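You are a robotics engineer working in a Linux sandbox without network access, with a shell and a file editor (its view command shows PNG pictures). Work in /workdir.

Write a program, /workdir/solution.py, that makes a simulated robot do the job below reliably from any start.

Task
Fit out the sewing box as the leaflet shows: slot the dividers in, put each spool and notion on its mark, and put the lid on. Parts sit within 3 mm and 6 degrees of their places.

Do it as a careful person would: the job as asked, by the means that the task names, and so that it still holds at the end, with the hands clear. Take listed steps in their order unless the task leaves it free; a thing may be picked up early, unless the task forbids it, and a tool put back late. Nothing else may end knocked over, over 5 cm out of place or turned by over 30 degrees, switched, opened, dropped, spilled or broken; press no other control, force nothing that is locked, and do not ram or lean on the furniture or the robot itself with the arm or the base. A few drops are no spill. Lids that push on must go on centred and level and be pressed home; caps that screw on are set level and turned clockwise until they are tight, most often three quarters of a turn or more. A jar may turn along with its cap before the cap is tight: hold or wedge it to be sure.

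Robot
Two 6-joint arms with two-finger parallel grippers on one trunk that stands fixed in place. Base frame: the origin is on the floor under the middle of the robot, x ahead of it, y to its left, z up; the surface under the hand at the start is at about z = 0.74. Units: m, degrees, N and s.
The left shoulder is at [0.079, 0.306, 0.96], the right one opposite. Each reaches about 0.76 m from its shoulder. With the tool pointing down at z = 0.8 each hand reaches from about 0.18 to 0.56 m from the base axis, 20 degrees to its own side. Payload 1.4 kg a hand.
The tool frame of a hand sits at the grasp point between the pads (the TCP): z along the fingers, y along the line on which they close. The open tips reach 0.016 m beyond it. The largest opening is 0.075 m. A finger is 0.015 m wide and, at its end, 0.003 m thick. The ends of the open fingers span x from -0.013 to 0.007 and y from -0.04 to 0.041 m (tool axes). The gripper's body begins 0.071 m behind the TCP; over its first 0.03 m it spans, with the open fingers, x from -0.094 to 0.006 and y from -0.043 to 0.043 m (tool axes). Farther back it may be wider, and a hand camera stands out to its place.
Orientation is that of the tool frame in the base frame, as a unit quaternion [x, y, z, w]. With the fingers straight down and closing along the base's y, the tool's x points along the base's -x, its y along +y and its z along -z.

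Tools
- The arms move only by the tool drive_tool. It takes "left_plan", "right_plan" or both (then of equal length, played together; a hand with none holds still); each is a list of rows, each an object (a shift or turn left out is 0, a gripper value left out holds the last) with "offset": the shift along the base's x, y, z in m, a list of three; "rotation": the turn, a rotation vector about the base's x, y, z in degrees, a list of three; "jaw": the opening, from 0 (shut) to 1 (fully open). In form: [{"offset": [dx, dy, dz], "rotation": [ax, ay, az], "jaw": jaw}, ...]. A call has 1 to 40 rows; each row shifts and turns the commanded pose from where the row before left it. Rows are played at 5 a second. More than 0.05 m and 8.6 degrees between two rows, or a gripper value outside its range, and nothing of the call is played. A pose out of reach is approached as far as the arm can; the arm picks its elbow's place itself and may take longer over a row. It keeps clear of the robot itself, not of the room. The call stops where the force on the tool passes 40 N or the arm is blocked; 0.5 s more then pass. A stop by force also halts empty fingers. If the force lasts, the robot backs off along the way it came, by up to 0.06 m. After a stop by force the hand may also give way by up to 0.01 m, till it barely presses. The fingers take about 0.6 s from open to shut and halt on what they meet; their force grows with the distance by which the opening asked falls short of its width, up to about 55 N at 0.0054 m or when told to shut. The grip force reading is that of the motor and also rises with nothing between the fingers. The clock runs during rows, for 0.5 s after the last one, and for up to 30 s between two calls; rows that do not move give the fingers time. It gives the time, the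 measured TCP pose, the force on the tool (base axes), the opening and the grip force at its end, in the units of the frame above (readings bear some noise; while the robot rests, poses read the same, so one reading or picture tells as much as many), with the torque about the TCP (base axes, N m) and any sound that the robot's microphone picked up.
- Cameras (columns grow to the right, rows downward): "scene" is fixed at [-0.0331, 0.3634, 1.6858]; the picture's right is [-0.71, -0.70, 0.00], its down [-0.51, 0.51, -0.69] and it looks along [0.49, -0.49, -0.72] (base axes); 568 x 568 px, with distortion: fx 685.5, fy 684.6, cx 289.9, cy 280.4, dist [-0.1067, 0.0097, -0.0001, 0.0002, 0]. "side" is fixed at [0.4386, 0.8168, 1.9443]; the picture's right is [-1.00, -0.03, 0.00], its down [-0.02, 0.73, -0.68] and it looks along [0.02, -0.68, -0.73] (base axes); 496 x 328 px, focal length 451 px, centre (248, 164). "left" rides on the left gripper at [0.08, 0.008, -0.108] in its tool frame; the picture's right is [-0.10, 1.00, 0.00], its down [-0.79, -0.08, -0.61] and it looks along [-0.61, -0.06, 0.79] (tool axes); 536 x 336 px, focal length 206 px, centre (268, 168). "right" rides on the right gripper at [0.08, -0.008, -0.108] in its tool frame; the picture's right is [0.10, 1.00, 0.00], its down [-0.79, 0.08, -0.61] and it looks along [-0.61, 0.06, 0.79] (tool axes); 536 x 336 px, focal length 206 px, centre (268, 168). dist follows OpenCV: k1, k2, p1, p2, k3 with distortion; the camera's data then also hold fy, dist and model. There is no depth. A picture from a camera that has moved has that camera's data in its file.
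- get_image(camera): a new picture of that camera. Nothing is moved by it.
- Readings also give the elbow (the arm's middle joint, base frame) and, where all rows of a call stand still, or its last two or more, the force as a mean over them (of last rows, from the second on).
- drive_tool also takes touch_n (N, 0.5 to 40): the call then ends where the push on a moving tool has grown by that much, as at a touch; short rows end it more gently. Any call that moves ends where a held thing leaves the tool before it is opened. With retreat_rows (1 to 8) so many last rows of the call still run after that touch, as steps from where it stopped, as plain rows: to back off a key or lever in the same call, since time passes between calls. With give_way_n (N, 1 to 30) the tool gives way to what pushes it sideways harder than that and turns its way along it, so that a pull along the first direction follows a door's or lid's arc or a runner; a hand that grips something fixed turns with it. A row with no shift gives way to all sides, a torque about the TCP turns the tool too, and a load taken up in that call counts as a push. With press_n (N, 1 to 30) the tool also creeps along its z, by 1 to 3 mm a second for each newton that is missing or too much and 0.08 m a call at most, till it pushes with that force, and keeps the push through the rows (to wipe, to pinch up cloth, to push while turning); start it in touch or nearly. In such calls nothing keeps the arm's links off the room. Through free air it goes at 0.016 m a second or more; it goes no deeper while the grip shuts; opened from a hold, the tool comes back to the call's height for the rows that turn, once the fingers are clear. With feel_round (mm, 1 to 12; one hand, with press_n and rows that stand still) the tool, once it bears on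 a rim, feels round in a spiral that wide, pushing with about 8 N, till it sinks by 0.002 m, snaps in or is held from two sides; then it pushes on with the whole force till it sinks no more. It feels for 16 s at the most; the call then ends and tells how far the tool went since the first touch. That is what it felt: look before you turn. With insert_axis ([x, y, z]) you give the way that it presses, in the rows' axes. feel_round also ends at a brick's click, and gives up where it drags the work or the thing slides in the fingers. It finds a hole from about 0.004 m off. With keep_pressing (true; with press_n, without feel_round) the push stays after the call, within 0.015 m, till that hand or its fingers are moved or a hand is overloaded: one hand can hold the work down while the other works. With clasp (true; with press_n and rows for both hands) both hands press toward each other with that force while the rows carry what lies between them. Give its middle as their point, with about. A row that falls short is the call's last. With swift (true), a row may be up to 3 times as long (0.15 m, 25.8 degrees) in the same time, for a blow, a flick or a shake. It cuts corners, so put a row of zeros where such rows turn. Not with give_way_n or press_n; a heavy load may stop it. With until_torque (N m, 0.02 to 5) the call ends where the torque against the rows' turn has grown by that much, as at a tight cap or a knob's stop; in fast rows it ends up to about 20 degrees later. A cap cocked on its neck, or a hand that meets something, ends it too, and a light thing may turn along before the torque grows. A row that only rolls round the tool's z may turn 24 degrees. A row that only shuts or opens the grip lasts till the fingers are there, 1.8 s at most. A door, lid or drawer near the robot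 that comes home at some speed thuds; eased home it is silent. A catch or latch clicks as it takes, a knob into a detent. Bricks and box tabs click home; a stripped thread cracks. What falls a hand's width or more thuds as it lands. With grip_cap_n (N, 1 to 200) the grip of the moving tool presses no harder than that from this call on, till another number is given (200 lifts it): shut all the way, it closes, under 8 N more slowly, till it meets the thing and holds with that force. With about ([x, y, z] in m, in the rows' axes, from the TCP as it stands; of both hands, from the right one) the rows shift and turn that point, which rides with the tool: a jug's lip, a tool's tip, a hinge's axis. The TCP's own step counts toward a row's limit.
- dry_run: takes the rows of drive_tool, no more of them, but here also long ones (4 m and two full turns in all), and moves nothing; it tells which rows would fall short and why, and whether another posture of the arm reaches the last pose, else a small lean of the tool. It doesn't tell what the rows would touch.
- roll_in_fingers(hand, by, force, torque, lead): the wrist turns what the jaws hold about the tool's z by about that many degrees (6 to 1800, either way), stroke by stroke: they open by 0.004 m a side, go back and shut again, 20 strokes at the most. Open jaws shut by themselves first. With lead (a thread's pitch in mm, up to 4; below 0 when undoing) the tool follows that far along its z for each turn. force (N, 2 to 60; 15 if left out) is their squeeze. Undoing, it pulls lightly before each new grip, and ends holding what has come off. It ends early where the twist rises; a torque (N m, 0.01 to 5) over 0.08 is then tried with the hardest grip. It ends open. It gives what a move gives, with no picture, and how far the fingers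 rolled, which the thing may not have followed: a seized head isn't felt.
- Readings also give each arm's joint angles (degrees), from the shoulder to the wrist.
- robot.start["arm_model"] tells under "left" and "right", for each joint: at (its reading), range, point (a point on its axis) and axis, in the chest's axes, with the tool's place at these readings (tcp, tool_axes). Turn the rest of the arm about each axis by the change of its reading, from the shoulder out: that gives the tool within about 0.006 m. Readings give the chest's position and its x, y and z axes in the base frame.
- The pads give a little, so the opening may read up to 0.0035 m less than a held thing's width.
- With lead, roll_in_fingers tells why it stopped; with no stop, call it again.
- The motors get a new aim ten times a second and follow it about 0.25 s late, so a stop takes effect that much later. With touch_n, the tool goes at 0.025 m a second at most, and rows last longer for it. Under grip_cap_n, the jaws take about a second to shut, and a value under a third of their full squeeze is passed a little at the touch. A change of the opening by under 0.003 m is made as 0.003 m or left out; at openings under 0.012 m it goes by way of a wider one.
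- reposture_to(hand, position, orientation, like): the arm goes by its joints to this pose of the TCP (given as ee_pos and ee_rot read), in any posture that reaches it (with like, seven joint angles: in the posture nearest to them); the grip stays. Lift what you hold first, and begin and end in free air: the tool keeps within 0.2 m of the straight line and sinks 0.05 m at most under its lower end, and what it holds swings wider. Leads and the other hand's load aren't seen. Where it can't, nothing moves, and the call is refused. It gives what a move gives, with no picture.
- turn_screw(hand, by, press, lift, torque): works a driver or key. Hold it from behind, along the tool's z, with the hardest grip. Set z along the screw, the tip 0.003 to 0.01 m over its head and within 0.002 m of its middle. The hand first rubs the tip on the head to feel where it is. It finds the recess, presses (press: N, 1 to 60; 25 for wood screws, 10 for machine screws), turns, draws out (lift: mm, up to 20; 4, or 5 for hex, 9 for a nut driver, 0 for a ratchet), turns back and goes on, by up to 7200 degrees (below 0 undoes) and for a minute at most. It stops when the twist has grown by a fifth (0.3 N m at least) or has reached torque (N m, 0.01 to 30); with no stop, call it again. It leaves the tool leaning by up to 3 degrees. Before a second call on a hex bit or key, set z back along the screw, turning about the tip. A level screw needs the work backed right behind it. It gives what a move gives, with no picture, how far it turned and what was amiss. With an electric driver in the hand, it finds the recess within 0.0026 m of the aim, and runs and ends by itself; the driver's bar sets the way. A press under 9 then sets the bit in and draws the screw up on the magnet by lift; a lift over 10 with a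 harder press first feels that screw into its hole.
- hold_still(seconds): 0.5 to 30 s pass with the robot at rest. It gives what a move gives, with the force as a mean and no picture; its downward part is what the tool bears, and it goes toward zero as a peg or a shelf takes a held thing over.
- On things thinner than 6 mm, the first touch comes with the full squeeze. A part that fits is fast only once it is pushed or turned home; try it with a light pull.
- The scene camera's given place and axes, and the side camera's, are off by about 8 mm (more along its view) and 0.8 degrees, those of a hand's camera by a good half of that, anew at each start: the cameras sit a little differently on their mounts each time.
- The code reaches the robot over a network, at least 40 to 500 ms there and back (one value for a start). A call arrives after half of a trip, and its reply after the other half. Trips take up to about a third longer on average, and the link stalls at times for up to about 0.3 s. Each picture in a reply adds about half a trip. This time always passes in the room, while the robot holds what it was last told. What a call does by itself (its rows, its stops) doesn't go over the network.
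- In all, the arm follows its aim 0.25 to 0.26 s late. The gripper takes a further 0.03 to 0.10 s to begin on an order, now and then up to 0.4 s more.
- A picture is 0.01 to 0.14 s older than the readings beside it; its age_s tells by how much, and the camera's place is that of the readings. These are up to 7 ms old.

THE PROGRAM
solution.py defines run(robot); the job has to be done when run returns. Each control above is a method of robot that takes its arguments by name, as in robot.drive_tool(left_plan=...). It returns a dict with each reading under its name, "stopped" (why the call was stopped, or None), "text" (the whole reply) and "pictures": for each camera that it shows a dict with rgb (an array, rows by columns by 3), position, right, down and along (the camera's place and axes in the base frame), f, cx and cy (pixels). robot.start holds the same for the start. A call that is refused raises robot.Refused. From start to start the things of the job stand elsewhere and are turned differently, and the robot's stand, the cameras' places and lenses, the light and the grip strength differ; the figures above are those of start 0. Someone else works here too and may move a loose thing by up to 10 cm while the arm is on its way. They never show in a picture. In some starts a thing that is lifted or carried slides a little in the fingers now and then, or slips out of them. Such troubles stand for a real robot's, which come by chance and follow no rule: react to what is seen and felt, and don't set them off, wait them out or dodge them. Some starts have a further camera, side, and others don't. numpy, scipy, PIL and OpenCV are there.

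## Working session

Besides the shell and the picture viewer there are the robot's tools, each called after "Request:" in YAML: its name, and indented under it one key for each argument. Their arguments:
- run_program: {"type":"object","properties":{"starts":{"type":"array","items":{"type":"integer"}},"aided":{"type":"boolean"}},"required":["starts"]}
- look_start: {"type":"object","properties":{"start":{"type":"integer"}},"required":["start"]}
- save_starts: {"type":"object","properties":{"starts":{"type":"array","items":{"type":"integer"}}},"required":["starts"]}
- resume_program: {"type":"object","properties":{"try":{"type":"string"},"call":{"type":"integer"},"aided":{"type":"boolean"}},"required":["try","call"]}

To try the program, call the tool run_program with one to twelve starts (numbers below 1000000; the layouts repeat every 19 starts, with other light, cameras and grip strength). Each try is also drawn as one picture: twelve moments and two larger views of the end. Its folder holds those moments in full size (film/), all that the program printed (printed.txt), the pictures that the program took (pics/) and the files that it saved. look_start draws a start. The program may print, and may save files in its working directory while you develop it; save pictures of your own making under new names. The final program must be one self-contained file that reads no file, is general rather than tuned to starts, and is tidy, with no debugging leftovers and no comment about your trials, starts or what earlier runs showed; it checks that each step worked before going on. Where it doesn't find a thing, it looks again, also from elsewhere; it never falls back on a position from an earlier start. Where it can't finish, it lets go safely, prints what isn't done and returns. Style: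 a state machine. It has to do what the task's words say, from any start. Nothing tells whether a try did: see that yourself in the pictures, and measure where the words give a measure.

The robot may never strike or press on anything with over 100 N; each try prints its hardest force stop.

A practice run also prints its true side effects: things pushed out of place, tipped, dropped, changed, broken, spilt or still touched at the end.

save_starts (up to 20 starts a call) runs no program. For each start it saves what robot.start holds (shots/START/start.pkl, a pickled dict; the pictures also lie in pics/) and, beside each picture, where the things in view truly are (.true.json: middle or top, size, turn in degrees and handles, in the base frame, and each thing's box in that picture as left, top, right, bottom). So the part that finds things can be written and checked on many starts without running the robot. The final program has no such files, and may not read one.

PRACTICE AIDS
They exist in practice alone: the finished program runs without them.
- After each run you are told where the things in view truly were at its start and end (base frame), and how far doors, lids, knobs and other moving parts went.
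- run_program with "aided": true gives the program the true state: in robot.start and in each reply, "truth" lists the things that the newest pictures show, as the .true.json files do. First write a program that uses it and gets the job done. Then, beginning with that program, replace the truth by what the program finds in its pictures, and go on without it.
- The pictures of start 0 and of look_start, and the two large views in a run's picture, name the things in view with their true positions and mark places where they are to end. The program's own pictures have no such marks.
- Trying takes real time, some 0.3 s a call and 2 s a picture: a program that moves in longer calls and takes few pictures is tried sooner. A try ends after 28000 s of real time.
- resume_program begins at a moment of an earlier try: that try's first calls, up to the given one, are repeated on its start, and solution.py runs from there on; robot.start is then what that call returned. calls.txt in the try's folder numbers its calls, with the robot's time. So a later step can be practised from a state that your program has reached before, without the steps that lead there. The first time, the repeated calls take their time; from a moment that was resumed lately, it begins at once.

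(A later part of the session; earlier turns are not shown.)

```bash
cd /workdir; cat src/s5_robot.py src/s6_scene.py dev.py
```

```text
# ------------------------------------------------------------------ moving

ROW_SHIFT, ROW_TURN = 35.0, 8.0 * DEG
FULL_OPEN = 75.0
CLEAR_HEIGHT = TABLE + 75
# How far each joint trails its command once it slides.
FRICTION = np.array([0.16, 0.36, 0.14, 0.12, 0.26, 0.19]) * DEG


def eased(pose_at, speed=ROW_SHIFT):
    """Poses along a path over [0, 1], in the fewest rows that start and end gently."""
    for count in itertools.count(1):
        poses = [pose_at((1 - np.cos(np.pi * k / count)) / 2) for k in range(count + 1)]
        if all(np.linalg.norm(b[:3, 3] - a[:3, 3]) < speed
               and np.trace(a[:3, :3].T @ b[:3, :3]) > 1 + 2 * np.cos(ROW_TURN)
               for a, b in zip(poses, poses[1:])):
            return poses[1:]


def lifted(tool, load=None):
    """The pose straight above, at which the hand and a load (points) clear everything."""
    points = HAND_CORNERS if load is None else np.vstack([HAND_CORNERS, load])
    x, _, z = carry(tool, points).T
    return raised(tool, max(0, (np.interp(x, (185, 215), (875, CLEAR_HEIGHT)) - z).max()))


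def in_rows(start, path):
    """A path with every step that is too long for one row divided."""
    rows = []
    for a, b in zip([start] + path, path):
        count = int(max(np.linalg.norm(b[:3, 3] - a[:3, 3]) / 45,
                        np.linalg.norm(rotvec(a[:3, :3].T @ b[:3, :3])) / (8.4 * DEG))) + 1
        rows += [between(a, b, (k + 1) / count) for k in range(count)]
    return rows


class Rig:
    """The robot: its two arms, their cameras and the plain ways to move them."""

    def __init__(self, robot, belief):
        self.robot = robot
        self.arms = [Arm(name, belief, robot.start) for name in ('left', 'right')]
        self.left, self.right = self.arms

    def other(self, arm):
        return self.left if arm is self.right else self.right

    def picture(self, arm):
        reply = self.robot.get_image(camera=arm.name)
        return View(reply['pictures'][arm.name], arm, self.arms)

    def play(self, paths, widths=None, rest=4, **options):
        """Drive arms through commanded poses and let them rest; false if stopped."""
        paths = {arm: in_rows(arm.aim, path) for arm, path in paths.items()}
        length = max(map(len, paths.values())) + rest
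        for first in range(0, length, 40):
            plans = {}
            for arm, path in paths.items():
                rows = plans[arm.name + '_plan'] = []
                for k in range(first, min(first + 40, length)):
                    pose = path[k] if k < len(path) else arm.aim
                    rows.append({
                        'offset': ((pose[:3, 3] - arm.aim[:3, 3]) / 1000).tolist(),
                        'rotation': (rotvec(pose[:3, :3] @ arm.aim[:3, :3].T) / DEG).tolist()})
                    arm.aim = pose
                if widths and arm in widths:
                    rows[0]['jaw'] = float(np.clip(widths[arm] / FULL_OPEN, 0, 1))
            self.reply = self.robot.drive_tool(**plans, **options)
            for arm in self.arms:
                arm.read(self.reply)
            if self.reply['stopped'] or 'out of reach' in self.reply['text']:
                for arm in paths:
                    arm.aim = arm.pose_read(self.reply)
                return False
        return True

    def travel(self, goals, widths=None, speed=ROW_SHIFT):
        """Take arms up, over everything and down to true poses."""
        paths = {arm: self.route(arm, pose, speed) for arm, pose in goals.items()}
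        for arm in goals:
            arm.sag = arm.sag * (arm.held is not None)
        return None not in paths.values() and self.play(paths, widths)

    @staticmethod
    def route(arm, pose, speed):
        load = None if arm.held is None else carry(arm.held.local, arm.held.solid.points)
        here = arm.pose()
        ends = [arm.joints_for(p) for p in (lifted(here, load), lifted(pose, load), pose)]
        if any(joints is None for joints in ends[1:]):
            return None
        first, last, goal = ends
        first = arm.joints if first is None else first

        def over(share):
            joints = first + share * (last - first)
            true = arm.pose(joints)
            return raised(chain(arm.shoulder, joints)[0], lifted(true, load)[2, 3] - true[2, 3])

        goal = chain(arm.shoulder, goal)[0]
        return (eased(lambda s: between(arm.aim, over(0), s), speed / 1.5) + eased(over, speed)
                + eased(lambda s: between(over(1), goal, s), speed / 1.5))

    def glide(self, arm, poses):
        """Follow true poses closely, leading each joint by its friction and its sag."""
        path, last, lead = [], arm.joints, 0
        for pose in poses:
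            joints = arm.joints_for(pose)
            if joints is None:
                return False
            lead, last = np.clip(lead + 1.5 * (joints - last), -FRICTION, FRICTION), joints
            path.append(chain(arm.shoulder, joints + lead + arm.sag)[0])
        if not self.play({arm: path}, rest=3):
            return False
        arm.sag = arm.sag + 0.35 * np.clip(last - arm.joints, -DEG, DEG)
        return True

    def steer(self, arm, pose, speed=12.0):
        """Move straight to a true pose nearby."""
        start = arm.pose()
        return self.glide(arm, eased(lambda s: between(start, pose, s), speed))

    def relax(self, arm):
        """Stop pressing: bring the command back to where the tool is."""
        start, end = arm.aim, chain(arm.shoulder, arm.joints)[0]
        arm.sag = np.zeros(6)
        return self.play({arm: eased(lambda s: between(start, end, s), 12)}, rest=1)

    def jaws(self, arm, width, force=200):
        return self.play({arm: []}, {arm: width}, rest=4 if width else 6, grip_cap_n=force)

    def go_home(self, arm):
        if np.linalg.norm(arm.pose()[:3, 3] - arm.home[:3, 3]) > 40:
            self.travel({arm: arm.home})


# ------------------------------------------------------------------- scene

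WORKPLACE = np.array([[170.0, -700.0], [730.0, 410.0]])


def turns(count, tip=0.0, span=360):
    """Orientations tipped about y and then turned evenly about the vertical."""
    return [about(2, k * span / count * DEG) @ about(1, tip * DEG) for k in range(count)]


class Scene:
    """The things of the job, and the ways to find them and to keep track of them."""

    def __init__(self, rig, belief):
        self.rig, self.belief = rig, belief
        stands, topples = turns(1), turns(16, 90) + turns(1, 180)
        flats = [turn @ about(0, np.pi / 2) for turn in turns(36)]
        self.board = Thing('board', BOARD, belief)
        self.box = Thing('box', BOX, belief, 'liner walnut', turns(36))
        self.lid = Thing('lid', LID, belief, 'patch walnut', turns(18, span=180))
        self.rack = Thing('rack', RACK, belief, 'beech', turns(36))
        self.dividers = [Thing(name, solid, belief, 'beech', flats + turns(18, span=180)) for name, solid in (
            ('long divider', LONG_DIVIDER), ('first short divider', SHORT_DIVIDER),
            ('second short divider', SHORT_DIVIDER))]
        for divider, (_, y) in zip(self.dividers, RACK_ROWS):
            divider.local, divider.holder = frame((0, y, 4)), self.rack
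            belief.reset(divider.slot, spread((3, 1, 0.5), (1.5, 0.5, 1)))
        self.spools = {colour: Thing(colour + ' spool', spool(colour), belief, colour,
                                     stands + turns(8, 90, 180)) for colour in PEG_X}
        self.needles = Thing('needle case', NEEDLE_CASE, belief, 'purple', stands + topples)
        self.thimble = Thing('thimble', THIMBLE, belief, 'brass', stands + topples)
        self.tin = Thing('pin tin', TIN, belief, 'green', stands + topples)
        self.tape = Thing('measuring tape', TAPE, belief, 'tape', stands + turns(8, 90, 180))
        self.cushion = Thing('pincushion', CUSHION, belief, 'red', stands + topples)
        self.small = [self.cushion, self.tin, self.tape, *self.spools.values(), self.needles,
                      self.thimble]
        self.all = [self.board, self.box, self.lid, self.rack, *self.dividers, *self.small]
        self.fingers = [(arm, k) for arm in rig.arms for k in (0, 1)]

    def known(self):
        return [thing for thing in self.all if thing.local is not None
                and (not isinstance(thing.holder, Thing) or thing.holder.local is not None)]

    def ground(self, points, with_box=True):
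        """Height of the table, of the board or of the box's floor under each point."""
        heights = np.full(len(points), TABLE)
        for thing, level in [(self.board, 8)] + [(self.box, FLOOR)] * with_box:
            if thing.local is not None and thing.holder is None:
                inside = (abs(carry(inverse(thing.local), points)[:, :2]) < thing.solid.high[:2]).all(1)
                heights[inside] = np.maximum(heights[inside], thing.local[2, 3] + level)
        return heights

    def rested(self, solid, place, turn):
        """The pose of a solid that is let down with its middle over a place."""
        pose = frame((*place[:2], TABLE), turn) @ frame(-solid.middle)
        points = carry(pose, solid.points)
        return shifted(pose, UP * (self.ground(points) - points[:, 2]).max())

    def edge_near(self, place, reach):
        """The outward direction of the board's edge, if it is within reach of a place."""
        local = carry(inverse(self.board.local), np.r_[place[:2], TABLE])[:2]
        beyond = abs(local) - BOARD.high[:2]
        axis = beyond.argmax()
        if abs(beyond[axis]) < reach:
            return self.board.local[:3, axis] * np.sign(local[axis])
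        return None

    def find_board(self, views):
        """Calibrate both arms on the board's edges; gives the share of them that was found."""
        green = []
        for view in views:
            pixels = view.grid(4)
            tones = tone(view.rgb[pixels[:, 1], pixels[:, 0]])
            pixels = pixels[(tones[:, 1] < -0.2) & (tones[:, 2] < -0.05) & (tones[:, 2] > tones[:, 1])]
            green.append(view.on_level(pixels[view.rays(pixels)[:, 2] < -0.6], TABLE + 8))
        green = np.vstack(green)
        if len(green) < 100:
            return 0.0
        middle = np.percentile(green[:, 0], 3) + BOARD.high[0], np.percentile(green[:, 1], [0.5, 99.5]).mean()
        self.board.put(flat(*middle, TABLE), (30, 40, 0.1), (0.02, 0.02, 2))
        return fit(self.belief, views, [self.board], [self.board, *self.fingers],
                   (60, 45, 30, 20, 12, 7, 4, 2), (0.8, 0.2))[self.board][1]

    def hints(self, thing, views, count=4):
        """The places where the pictures show most of a thing's colour unexplained."""
        cells = np.mgrid[WORKPLACE[0, 0]:WORKPLACE[1, 0]:5, WORKPLACE[0, 1]:WORKPLACE[1, 1]:5]
        points = np.dstack([*cells, np.full_like(cells[0], TABLE + 22)])
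        paints = np.array([PAINTS.index(paint) for paint in thing.paints.split()])[:, None, None]
        votes, voters = 0, 0.5
        for view in views:
            gain, seen = view.gain(points, (TONE_UP[paints] + TONE_SIDE[paints]) / 2, paints, 15)
            votes, voters = votes + np.maximum(gain.max(0) - 0.5, 0), voters + seen
        votes = cv2.GaussianBlur(votes / voters, (0, 0), thing.solid.radius / 15,
                                 borderType=cv2.BORDER_CONSTANT)
        places = []
        while len(places) < count and votes.max() > 0.04:
            places.append(points[np.unravel_index(votes.argmax(), votes.shape)])
            votes[np.linalg.norm(points - places[-1], axis=2) < thing.solid.radius + 15] = 0
        return places

    def sweep(self, solid, pose, views, span, steps):
        """Slide a pose over a grid; gives the best gain, its share per point, and the pose."""
        shifts = np.mgrid[-steps:steps + 1, -steps:steps + 1, 0:1].reshape(3, -1).T * span / max(steps, 1)
        total, count = 0, 10
        for view in views:
            points, tones, paints = view.template(solid, pose, 9 if steps > 3 else 18)
            gain, seen = view.gain(points + shifts[:, None], tones, paints, 10)
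            total, count = total + gain.sum(1), count + seen.sum(1)
        best = total.argmax()
        return total[best], total[best] / count[best], shifted(pose, shifts[best])

    def guesses(self, thing, place, views):
        """The likeliest resting poses of a thing near a place."""
        solid, rests = thing.solid, list(thing.rests)
        outward = self.edge_near(place, solid.radius + 5)
        if thing in self.small and outward is not None:
            rests += [rotation(np.cross(UP, outward) * lean * DEG) for lean in (13, 22)]
        span = 8 + 0.4 * solid.radius
        found = sorted((self.sweep(solid, self.rested(solid, place, turn), views, span, 6)
                        for turn in rests), key=lambda guess: -guess[0])
        poses = []
        for total, _, pose in found:
            if total > 0.6 * found[0][0] > 0 and len(poses) < 4 and all(
                    np.linalg.norm(rotvec(pose[:3, :3].T @ other[:3, :3])) > 35 * DEG for other in poses):
                poses.append(pose)
        return [max((self.sweep(solid, self.rested(solid, carry(pose, solid.middle),
                                                   about(2, yaw * DEG) @ pose[:3, :3]), views, span / 5, 3)
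                     for yaw in (-6, -3, 0, 3, 6)), key=lambda guess: guess[0])[2] for pose in poses]

    def settle(self, thing, pose):
        """Start a thing's estimate from a pose in which it should be at rest."""
        points = carry(pose, thing.solid.points)
        points = np.vstack([points + (x, y, 0) for x in (-4, 4) for y in (-4, 4)])
        level = np.ptp(self.ground(points, thing is not self.box)) < 2
        if thing in self.small:
            doubt = ((4, 4, 0.4), (1, 1, 10)) if level else ((4, 4, 2), (6, 6, 10))
        elif thing in self.dividers:
            doubt = (4, 4, 0.5), (1, 1, 5)
        else:
            doubt = ((4, 4, 0.2), (0.2, 0.2, 5)) if level else ((4, 4, 2), (2.5, 2.5, 5))
        thing.put(pose, *doubt)

    def locate(self, thing, views, places=None):
        """Search pictures for a thing, near some places or wherever its colour shows."""
        thing.local = thing.holder = None
        others = self.known()
        for view in views:
            view.stage(others)
            view.balance()
        before, trials = self.belief.snapshot(), []
        for place in self.hints(thing, views) if places is None else places:
            near = [view for view in views if view.within(view.project(place[None]), 8)[0]]
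            near = sorted(near, key=lambda view: np.linalg.norm(view.pose[:3, 3] - place))[:4]
            for pose in self.guesses(thing, place, near) if near else []:
                copies = [copy.copy(view) for view in near]
                self.settle(thing, pose)
                count, share = fit(self.belief, copies, others + [thing], [thing], (6, 4, 3, 2))[thing]
                total, gain, _ = self.sweep(thing.solid, thing.local, near, 0, 0)
                LOG.fine('   ', thing.name, place, thing.centre(), '%.0f' % (lean_of(thing.local) / DEG), np.array([count, share, total, gain]))  # DEV
                if count > 8 and gain > 0 and share + 0.3 * min(gain, 1) > 0.75:
                    trials.append((total * share ** 2 / len(near), thing.local))
                self.belief.restore(before)
        if trials:
            self.settle(thing, max(trials, key=lambda trial: trial[0])[1])
        return bool(trials)

    def find_all(self, views):
        """Search pictures for all things."""
        for thing in (self.box, self.lid, self.rack, *self.small):
            self.relocate(thing, views)
        return fit(self.belief, views, self.known(), self.known() + self.fingers, (5, 3, 2))

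    def look(self, arms, focus=()):
        """Take pictures and update what they show; things that seem to have gone are sought."""
        views = [self.rig.picture(arm) for arm in arms]
        known, before = self.known(), self.belief.snapshot()
        quality = fit(self.belief, views, known, known + self.fingers, (8, 5, 3, 2))
        doubtful = [thing for thing in known[1:] if quality[thing][0] > 10 and quality[thing][1]
                    < (0.28 if thing not in focus else 0.4 if thing in self.dividers else 0.48)]
        LOG('     look', [(t.name, int(quality[t][0]), round(float(quality[t][1]), 2)) for t in known if t in doubtful or t in focus])  # DEV
        if doubtful:
            self.belief.restore(before)
            for view in views:
                view.wobble = np.zeros(6)
            still = [thing for thing in known if thing not in doubtful and thing.holder not in doubtful]
            fit(self.belief, views, still, still + self.fingers, (8, 5, 3, 2))
            for thing in doubtful:
                if thing in self.known() and (thing in focus or thing.holder is None):
                    self.follow(thing, views)
        return views

    def presence(self, thing, views):
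        """How well a thing's colours show where it is believed to be: in all, and per point."""
        for view in views:
            view.stage([other for other in self.known() if other is not thing])
        return self.sweep(thing.solid, thing.pose(), views, 0, 0)[:2]

    def follow(self, thing, views):
        """Try whether a thing has shifted a little or gone elsewhere, or only shows badly."""
        before = self.belief.snapshot()
        held = isinstance(thing.holder, Arm)
        total, gain = self.presence(thing, views)
        for reaches in ((10, 7, 5, 3, 2), (20, 14, 10, 7, 5, 3, 2)):
            thing.loosen(*(((6, 0.2, 6), (0.5, 8, 0.5)) if held else ((6, 6, 3), (4, 4, 6))))
            count, share = fit(self.belief, [copy.copy(view) for view in views], self.known(),
                               [thing], reaches)[thing]
            LOG('     follow', thing.name, int(count), round(share, 2), np.array([gain, total, self.presence(thing, views)[0]]))  # DEV
            if count > 10 and share > 0.6 and self.presence(thing, views)[0] > total - 0.05 * abs(total):
                return
            self.belief.restore(before)
        if not held:
            found = self.relocate(thing, views)
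            if gain > 0.3 and not (found and self.presence(thing, views)[0] > 1.3 * total):
                self.belief.restore(before)
            LOG('     relocate', thing.name, found, thing.local is not None and thing.centre())  # DEV

    def relocate(self, thing, views):
        """Seek a thing that is not where it was; the rack with the dividers that it still holds."""
        if thing is not self.rack:
            found = self.locate(thing, views)
        else:
            thing.solid = rack([row for row, divider in zip(RACK_ROWS, self.dividers)
                                if divider.holder is thing])
            found = self.locate(thing, views)
            thing.solid = RACK
        if found:
            fit(self.belief, views, self.known(), [thing], (4, 3, 2))
        return found




# ---- development wrapper
import pickle as _pickle, traceback as _tb, time as _time
class _Log:
    verbose=False; stop=None; rec=None; lines=[]
    def __call__(s,*a):
        s.lines.append(' '.join(map(str,a)))
        if s.rec is None or getattr(s.rec,'offline',False) is True: print(*a)
    def fine(s,*a):
        if s.verbose: print(*a)
    def state(s,job,st):
        s.job=job; r=getattr(job.rig,'reply',None) or {}
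        s(f'[{len(s.rec.log)-1} t={r.get("t",0):.0f}]',st.name,job.move.thing.name if job.move and st.name not in('CHOOSE','SEARCH','FINISH') else '')
        if STOP and STOP(job,st): raise KeyboardInterrupt
LOG=_Log(); STOP=None; _DRAW={}
_look=Scene.look
def _drawlook(s,arms,focus=()):
    V=_look(s,arms,focus); n=len(LOG.rec.log)-len(V)
    for i,v in enumerate(V):
        P=[np.c_[v.project(carry(v.placed[k][1],e['local'])),np.where(e['weight']==0,0,np.where(abs(e['miss'])<.8,1,2))] for k,e in v.matched.items() if k in v.placed]
        _DRAW[n+i]=np.vstack(P).astype(np.float32) if P else None
    return V
Scene.look=_drawlook
class _Rec:
    offline=False
    def __init__(s,robot):
        s.r=robot; s.Refused=robot.Refused; s.start=robot.start; s.log=[('start',{},s.pack(robot.start))]
    def pack(s,r):
        r=dict(r); r['pictures']={k:dict(p,rgb=cv2.imencode('.png',p['rgb'])[1]) for k,p in (r.get('pictures') or {}).items()}; return r
    def __getattr__(s,n):
        def call(**k):
            r=getattr(s.r,n)(**k); s.log.append((n,k,s.pack(r)))
            if r.get('stopped') or 'out of reach' in r['text']: LOG('   !!',r.get('stopped'),[l[:150] for l in r['text'].split('\n') if not l.startswith(('left_','right_','chest','t:','left joints','right joints'))])
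            else:
                x=[l[:150] for l in r['text'].split('\n') if not l.startswith(('left_','right_','chest','t:','left joints','right joints','taken'))]
                if x: LOG('   !!',x)
            return r
        return call
_run=run
def run(robot):
    np.set_printoptions(precision=1,suppress=True,linewidth=170)
    if getattr(robot,'offline',False) is True: LOG.rec=robot; return _run(robot)
    LOG.rec=rec=_Rec(robot)
    try: _run(rec)
    except KeyboardInterrupt: pass
    except Exception: LOG(_tb.format_exc()); print(_tb.format_exc()[-400:])
    finally: _pickle.dump(_DRAW,open('draw.pkl','wb')); _pickle.dump(rec.log,open('rec.pkl','wb')); open('log.txt','w').write('\n'.join(LOG.lines)+'\n')
```

```bash
cd /workdir; cat src/s0_geom.py src/s2_shapes.py src/s3_model.py
```

```text
"""Fit out the sewing box: dividers, spools, notions and lid.

The two hand cameras are matched against solid models of the things.  One
Kalman filter holds the poses of the things together with the errors of the
arms and of the camera mounts, so every picture also refines the calibration.
Lengths are in millimetres and angles in radians unless a name says otherwise.
"""
import copy
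import enum
import itertools
from collections import Counter, namedtuple

import cv2
import numpy as np
from scipy.linalg import block_diag
from scipy.spatial import ConvexHull
from scipy.spatial.transform import Rotation

DEG = np.pi / 180
TABLE = 740.0
UP = np.array([0.0, 0.0, 1.0])


# ---------------------------------------------------------------- geometry

def unit(v):
    return v / (np.linalg.norm(v, axis=-1, keepdims=True) + 1e-12)


def about(axis, angle):
    """Rotation matrix about the x (0), y (1) or z (2) axis."""
    i, j = (axis + 1) % 3, (axis + 2) % 3
    m = np.eye(3)
    m[i, i] = m[j, j] = np.cos(angle)
    m[j, i] = np.sin(angle)
    m[i, j] = -m[j, i]
    return m


def frame(place=(0, 0, 0), turn=None):
    pose = np.eye(4)
    pose[:3, 3] = place
    if turn is not None:
        pose[:3, :3] = turn
    return pose


def flat(x, y, z, yaw=0.0):
    return frame((x, y, z), about(2, yaw))


def inverse(pose):
    return frame(-pose[:3, :3].T @ pose[:3, 3], pose[:3, :3].T)


def carry(pose, points):
    return points @ pose[:3, :3].T + pose[:3, 3]


def rotation(vector):
    return cv2.Rodrigues(np.asarray(vector, float))[0]


def rotvec(matrix):
    return Rotation.from_matrix(matrix).as_rotvec()


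def nudge(step):
    """Pose of a small step: a shift and a rotation vector."""
    return frame(step[:3], rotation(step[3:]))


def shifted(pose, by):
    return frame(by) @ pose


def raised(pose, height):
    return shifted(pose, UP * height)


def between(a, b, share):
    turn = rotation(share * rotvec(b[:3, :3] @ a[:3, :3].T))
    return frame(a[:3, 3] + share * (b[:3, 3] - a[:3, 3]), turn @ a[:3, :3])


def twists(pose):
    """Base-frame twists of the six small steps of a pose along its own axes."""
    axes = pose[:3, :3]
    swing = np.cross(pose[:3, 3], axes.T).T
    return np.block([[axes, swing], [np.zeros((3, 3)), axes]])


def yaw_of(pose):
    return np.arctan2(pose[1, 0], pose[0, 0])


def lean_of(pose):
    return np.arccos(np.clip(pose[2, 2], -1, 1))


def wrap(angle):
    return (angle + np.pi) % (2 * np.pi) - np.pi


def spread(shift, turn):
    """Covariance of a pose from its deviations in mm and in degrees."""
    return np.diag(np.r_[np.ones(3) * shift, np.ones(3) * turn * DEG] ** 2)


# -------------------------------------------------------------- kinematics

DOWN = np.diag([-1.0, 1.0, -1.0])
UPPER_ARM = 264.0
FOREARM = np.array([245.0, 0.0, 60.0])
WRIST = 74.0
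WRIST_TO_TCP = np.array([44.0, 0.0, 166.3])
JOINT_LOW = np.array([-100, -60, 33, -86, -82, -114]) * DEG
JOINT_HIGH = np.array([100, 100, 165, 86, 82, 114]) * DEG


def tool_pose(place, heading, tilt=0.0, roll=0.0):
    """Fingers down, turned to a heading; a positive tilt points them outward."""
    return frame(place, about(2, heading) @ about(1, -tilt) @ about(0, roll) @ DOWN)


def chain(shoulder, q):
    """The tool's pose, and a point on and the axis of each of the six joints."""
    swing = about(2, q[0])
    upper = swing @ about(1, q[1])
    fore = swing @ about(1, q[1] + q[2] - np.pi / 2)
    hand = swing @ about(1, q[1] + q[2] + q[3] - np.pi)
    rolled = hand @ about(0, -q[4])
    turn = rolled @ about(2, -q[5]) @ DOWN
    root = shoulder + 20 * swing[:, 0]
    elbow = root + UPPER_ARM * upper[:, 2]
    knuckle = elbow + fore @ FOREARM
    wrist = knuckle - WRIST * hand[:, 2]
    points = np.array([shoulder, root, elbow, knuckle, wrist, wrist])
    axes = np.array([UP, swing[:, 1], swing[:, 1], swing[:, 1], -hand[:, 0], -rolled[:, 2]])
    return frame(wrist + turn @ WRIST_TO_TCP, turn), points, axes


def solve_joints(shoulder, pose):
    """Joint angles for a tool pose, or None where the arm is too short."""
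    wrist = pose[:3, 3] - pose[:3, :3] @ WRIST_TO_TCP - shoulder
    swing = np.arctan2(wrist[1], wrist[0])
    m = about(2, -swing) @ pose[:3, :3] @ DOWN
    pitch = np.arctan2(m[0, 2], m[2, 2])
    out = np.hypot(wrist[0], wrist[1]) - 20 + WRIST * np.sin(pitch)
    up = wrist[2] + WRIST * np.cos(pitch)
    fore = np.linalg.norm(FOREARM)
    cosine = (out * out + up * up - UPPER_ARM ** 2 - fore ** 2) / (2 * UPPER_ARM * fore)
    if abs(cosine) > 1:
        return None
    bend = np.arccos(cosine)
    lift = np.arctan2(out, up) - np.arctan2(fore * np.sin(bend), UPPER_ARM + fore * cosine)
    elbow = bend + np.arctan2(FOREARM[2], FOREARM[0])
    return np.array([swing, lift, elbow, pitch - lift - elbow + np.pi,
                     np.arcsin(np.clip(m[1, 2], -1, 1)), -np.arctan2(m[1, 0], m[1, 1])])


# ------------------------------------------------------------------ shapes

def finger(side, sections):
    """A piece of a finger whose pad is at y = 0, from rows of (z, back, front, inner, outer)."""
    return Solid([([(x, side * y, z) for z, back, front, *ys in pair
                    for x in (back, front) for y in ys], 'black')
                  for pair in zip(sections, sections[1:])], step=3)


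def sewing_box():
    hulls = [block((-105, 105), (-65, 65), (0, FLOOR), 'liner')]
    for s in (-1, 1):
        hulls += [block((-113, 113), (65.1 * s, 73 * s), (0, SHOULDER), 'walnut'),
                  block((105.1 * s, 113 * s), (-65.1, 65.1), (0, SHOULDER), 'walnut'),
                  block((-108.8, 108.8), (65.1 * s, 68.8 * s), (SHOULDER, LIP), 'walnut'),
                  block((105.1 * s, 108.8 * s), (-65.1, 65.1), (SHOULDER, LIP), 'walnut')]
        for near, far in ((2.65, 6.2), (-2.65, -6.2)):
            hulls.append(block((101.3 * s, 105.1 * s), (near, far), (FLOOR, LIP), 'walnut'))
            hulls += [block((x + near, x + far), (61.2 * s, 65.1 * s), (FLOOR, LIP), 'walnut')
                      for x in (-CROSS_X, CROSS_X)]
    cones = turned([(FLOOR, 23.1, 5.4, 5.4, 'beech'), (23.1, 25.9, 5.4, 3.4, 'beech')],
                   THIMBLE_X, ROW_Y)
    cones += turned([(FLOOR, 25.5, 12.25, 12.25, 'beech'), (25.5, 25.55, 9, 9, 'hole')],
                    NEEDLES_X, ROW_Y)
    for colour, x in PEG_X.items():
        cones += turned([(FLOOR, FLOOR + 0.1, 13.6, 13.6, colour), (FLOOR, 34, 3, 3, 'beech'),
                         (34, 36, 3, 2, 'beech')], x, ROW_Y)
    return Solid(hulls, cones)


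def divider(half, notches, notch_z):
    """A slat with bevelled lower corners, of which only `notch_z` is left at the notches."""
    cuts = [-half + 2] + [x + d for x in notches for d in (-2.7, 2.7)] + [half - 2]
    hulls = [block(cuts[k:k + 2], (-2, 2), notch_z if k % 2 else (0, 28), 'beech')
             for k in range(len(cuts) - 1)]
    for s in (-1, 1):
        end = [(half - 2, 0), (half, 2), (half, 28), (half - 2, 28)]
        hulls.append(([(s * x, y, z) for x, z in end for y in (-2, 2)], 'beech'))
    return Solid(hulls, step=3)


def rack(rows):
    """The holder with dividers in it, given as (half length, place)."""
    return Solid([block((-45, 45), (-65, 65), (0, 13), 'beech')]
                 + [block((-half, half), (y - 2, y + 2), (4, 32), 'beech') for half, y in rows], step=5)


def spool(colour):
    return Solid(cones=turned([(-0.05, 0, 4, 4, 'hole'), (0, 3, 14.4, 14.4, 'beech'),
                               (3, 42, 13.4, 13.4, colour), (42, 45, 14.4, 14.4, 'beech'),
                               (45, 45.05, 4, 4, 'hole')]), step=3)


FLOOR, SHOULDER, LIP = 6.0, 25.5, 33.5
CROSS_X, ROW_Y, THIMBLE_X, NEEDLES_X = 35.7, 34.0, 56.1, 87.1
PEG_X = {'yellow': 16.3, 'pink': -16.3, 'blue': -55.1, 'teal': -87.6}
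FINGERS = {side: finger(side, [(16, -6.1, 7, 0, 1.8), (4, -17.2, 7.3, 0, 3.85),
                               (-12.3, -29.1, 7.75, 0.4, 6.5), (-45, -58.5, 8.65, 2.4, 19.5)])
           for side in (-1, 1)}
KNUCKLES = {side: finger(side, [(-45, -59, 9, 2, 20.5), (-52, -66, 9.5, 2, 24.5),
                                (-70, -80, 10, 2, 25)]) for side in (-1, 1)}
HAND = Solid([block((-94, 10), (-48, 48), (-101, -71), 'black'),
              block((-10, 10), (-45, 45), (-71, -57), 'black'),
              block((-80, -10), (-35, 35), (-250, -101), 'black'),
              block((-10, 70), (-12, 12), (-124, -112), 'black')], step=8)
CAMERA = Solid([block((-13, 13), (-13, 13), (-26, 0), 'black')], step=6)
HAND_CORNERS = np.array([(x, y, z) for side in (-1, 1) for x, y, z in (
    (7, 40 * side, 16), (-7, 40 * side, 16), (-94, 48 * side, -71), (70, 24 * side, -94),
    (100, 24 * side, -112))])
HAND_BACK = np.array([(-94, -48, -71), (-94, 48, -71)])
TRUNK = Solid([block((-150, 175), (-500, 500), (TABLE, 862), 'black'),
               block((-150, 125), (-400, 400), (862, 1300), 'black')], step=200)
BOX_SPACE = Solid([block((-113, 113), (-73, 73), (0, 36), 'walnut')], step=8)
BOARD = Solid([block((-155, 155), (-400, 400), (0, 7.9), 'beech'),
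               block((-155, 155), (-400, 400), (7.9, 8), 'board')], step=10)
BOX = sewing_box()
RACK_ROWS = ((104.5, -42), (64.5, 0), (64.5, 42))
RACK, FULL_RACK = rack(()), rack(RACK_ROWS)
LID = Solid([block((-113, 113), (-73, 73), (0, 34.9), 'walnut'),
             block((-100.2, 100.2), (-60.2, 60.2), (34.9, 35), 'patch')],
            turned([(35, 45, 7.7, 7.7, 'brass'), (45, 56, 11.7, 11.7, 'brass')]), step=5)
LONG_DIVIDER = divider(104.5, (-CROSS_X, CROSS_X), (0, 13.6))
SHORT_DIVIDER = divider(64.5, (0,), (14.6, 28))
NEEDLE_CASE = Solid(cones=turned([(0, 20.8, 7.5, 7.5, 'purple'), (20.8, 32, 8.2, 8.2, 'white'),
                                  (32, 46.4, 8.2, 8.2, 'purple')]), step=2.5)
THIMBLE = Solid(cones=turned([(0, 20.8, 9.2, 7.4, 'brass'), (20.8, 23.3, 7.4, 6, 'brass')]), step=2.5)
TIN = Solid(cones=turned([(0, 33.4, 18.4, 18.4, 'green'), (33.4, 42.9, 19.5, 19.5, 'steel'),
                          (42.9, 42.95, 16.4, 16.4, 'green')]), step=3)
TAPE = Solid(cones=turned([(0, 18.4, 18.7, 18.7, 'tape')]), step=3)
CUSHION = Solid(cones=turned([(0, 17.5, 22.4, 22.4, 'beech'), (17.5, 24, 21.3, 23.2, 'red'),
                              (24, 28, 23.2, 22.8, 'red'), (28, 34, 22.8, 20.7, 'red'),
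                              (34, 39, 20.7, 16.3, 'red'), (39, 42, 16.3, 4, 'red')]), step=3)


# ----------------------------------------------------- what the robot believes

class Belief:
    """The joint covariance of the errors of everything that is estimated."""

    def __init__(self):
        self.cov = np.zeros((0, 0))
        self.members = []

    def enrol(self, member, cov):
        self.members.append(member)
        self.cov = block_diag(self.cov, cov)
        return slice(len(self.cov) - len(cov), len(self.cov))

    def reset(self, slot, cov):
        self.cov[slot, :] = self.cov[:, slot] = 0
        self.cov[slot, slot] = cov

    def loosen(self, slot, cov):
        self.cov[slot, slot] += cov

    def correct(self, step):
        for member in self.members:
            member.correct(step[member.slot])

    def snapshot(self):
        return self.cov.copy(), [dict(vars(member)) for member in self.members]

    def restore(self, snapshot):
        self.cov = snapshot[0].copy()
        for member, state in zip(self.members, snapshot[1]):
            vars(member).update(state)


class Arm:
    """An arm's readings, its last command and its calibration.

    The true joint angles are the read ones plus offsets, plus sag under
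    gravity, plus a play that changes as the joints move.  The shoulder's
    place and lean and the links' lengths have small errors, too.
    """

    PLAY = np.array([0.14, 0.06, 0.06, 0.1, 0.12, 0.12]) * DEG
    # Offsets (6), sag (4), play (6), shoulder's place (3) and lean (2), lengths (3).
    USUAL = np.r_[np.zeros(6), np.array([0.6, -0.1, 0.35, 2.1]) * DEG, np.zeros(6),
                  -1, 0, -1.8, 0, -0.9 * DEG, -1.4, -0.85, -0.85]
    DOUBT = np.r_[np.array([0.7, 0.3, 0.3, 3.8, 1.8, 3, 0.15, 0.15, 0.15, 0.4]) * DEG, PLAY,
                  2, 2, 2.5, 0.2 * DEG, 0.4 * DEG, 2, 2, 2]

    def __init__(self, name, belief, start):
        self.name, self.belief = name, belief
        self.side = 1 if name == 'left' else -1
        self.shoulder = np.array([60.0, 300.0 * self.side, 960.0])
        self.errors = self.USUAL
        picture = start['pictures'][name]
        axes = np.array([picture['right'], picture['down'], picture['along']]).T
        axes = Rotation.from_matrix(self.pose_read(start)[:3, :3].T @ axes).as_matrix()
        self.mount = frame((80, 8 * self.side, -108), axes)
        # The offsets turn the tool but leave its place right in the middle of its range.
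        middle = tool_pose((450, 290 * self.side, 940), 0)
        _, points, axes = chain(self.shoulder, solve_joints(self.shoulder, middle))
        root = np.diag(self.DOUBT)
        root[16:19, :6] = 0.9 * np.cross(axes, points - middle[:3, 3]).T * self.DOUBT[:6]
        self.slot = belief.enrol(self, block_diag(root @ root.T, spread((3.3, 3.3, 6.5), 0.35)))
        self.play = slice(self.slot.start + 10, self.slot.start + 16)
        self.mount_slot = slice(self.slot.stop - 6, self.slot.stop)
        self.home = tool_pose((280, 380 * self.side, 950), 0, 8 * DEG)
        self.held = None
        self.sag = np.zeros(6)
        self.aim = self.pose_read(start)
        self.joints = solve_joints(self.shoulder, self.aim)
        self.read(start)

    def pose_read(self, reply):
        return frame(1000 * np.array(reply[self.name + '_ee_pos']),
                     Rotation.from_quat(reply[self.name + '_ee_rot']).as_matrix())

    def read(self, reply):
        """Take over new readings; the play is forgotten as far as the joints moved."""
        joints = solve_joints(self.shoulder, self.pose_read(reply))
        joints = self.joints if joints is None else joints
        moved = abs(joints - self.joints)
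        keep = np.exp(-moved.max() / (20 * DEG) - np.minimum(moved / (2 * DEG), 0.25))
        cov = self.belief.cov
        cov[self.play, :] *= keep[:, None]
        cov[:, self.play] *= keep
        self.belief.loosen(self.play, np.diag((1 - keep ** 2) * self.PLAY ** 2))
        self.errors = self.errors * np.r_[np.ones(10), keep, np.ones(8)]
        self.joints = joints
        self.width = 1000 * reply[self.name + '_grip_width']
        self.force = np.array(reply[self.name + '_force'])

    def correct(self, step):
        self.errors = self.errors + step[:-6]
        self.mount = self.mount @ nudge(step[-6:])

    def bending(self, joints):
        """Matrices that turn the errors into joint angles and into a twist of the arm."""
        tool, points, axes = chain(self.shoulder, joints)
        weight = carry(tool, np.array([-40.0, 0.0, -130.0])) - points
        levers = (axes[:, 1] * weight[:, 0] - axes[:, 0] * weight[:, 1])[1:5] / (400, 250, 100, 100)
        angles = np.hstack([np.eye(6), np.eye(6)[:, 1:5] * levers, np.eye(6), np.zeros((6, 8))])
        twist = np.zeros((6, 24))
        twist[:5, 16:21] = np.eye(5)
        x, y, z = self.shoulder
        twist[:3, 19:21] = (0, -z), (z, 0), (-y, x)
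        twist[:3, 21:] = unit(points[2:5] - points[1:4]).T
        return angles, twist

    def pose(self, joints=None):
        """The true pose of the tool."""
        joints = self.joints if joints is None else joints
        angles, twist = self.bending(joints)
        return nudge(twist @ self.errors) @ chain(self.shoulder, joints + angles @ self.errors)[0]

    def tool_twists(self, joints):
        """Base-frame twists of the tool per error in the belief."""
        angles, twist = self.bending(joints)
        _, points, axes = chain(self.shoulder, joints + angles @ self.errors)
        out = np.zeros((6, len(self.belief.cov)))
        out[:, self.slot][:, :-6] = np.c_[np.cross(points, axes), axes].T @ angles + twist
        return out

    def joints_for(self, pose, rounds=3):
        """The readings at which the tool truly has this pose, or None."""
        angles, twist = self.bending(self.joints)
        for left in range(rounds, 0, -1):
            true = solve_joints(self.shoulder, inverse(nudge(twist @ self.errors)) @ pose)
            if true is None:
                return None
            joints = true - angles @ self.errors
            if left > 1:
                angles, twist = self.bending(joints)
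        return joints

    def strain(self, pose):
        """How awkward a pose is: 0 for an easy one, infinite beyond the joints' limits."""
        joints = self.joints_for(pose, 2) if pose[1, 3] * self.side > -200 else None
        if joints is None:
            return np.inf
        slack = min((joints - JOINT_LOW).min(), (JOINT_HIGH - joints).min())
        if slack < 2 * DEG:
            return np.inf
        return 1.5 * max(0, 1 - slack / (20 * DEG)) ** 2 + 0.12 * joints[4:] @ joints[4:]

    def gripper(self, tool, width):
        """The placed solids of the hand."""
        jaws = [(solids[side], tool @ frame((0, side * width / 2, 0)))
                for solids in (FINGERS, KNUCKLES) for side in (-1, 1)]
        return jaws + [(HAND, tool), (CAMERA, tool @ self.mount)]


class Thing:
    """A rigid thing; its pose is in the base frame, or in that of what holds it."""

    def __init__(self, name, solid, belief, paints='', rests=()):
        self.name, self.solid, self.belief = name, solid, belief
        self.paints, self.rests = paints, rests
        self.local = None
        self.holder = None
        self.slot = belief.enrol(self, spread(1, 1))

    def correct(self, step):
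        if self.local is not None:
            self.local = self.local @ nudge(step)

    def pose(self):
        return self.local if self.holder is None else self.holder.pose() @ self.local

    def centre(self):
        return carry(self.pose(), self.solid.middle)

    def doubt(self, shift, turn):
        """A covariance from deviations along the axes of the base or of the holder."""
        axes = block_diag(self.local[:3, :3], self.local[:3, :3])
        return axes.T @ spread(shift, turn) @ axes

    def put(self, pose, shift, turn, holder=None):
        self.holder = holder
        self.local = pose if holder is None else inverse(holder.pose()) @ pose
        self.belief.reset(self.slot, self.doubt(shift, turn))

    def loosen(self, shift, turn):
        self.belief.loosen(self.slot, self.doubt(shift, turn))
```

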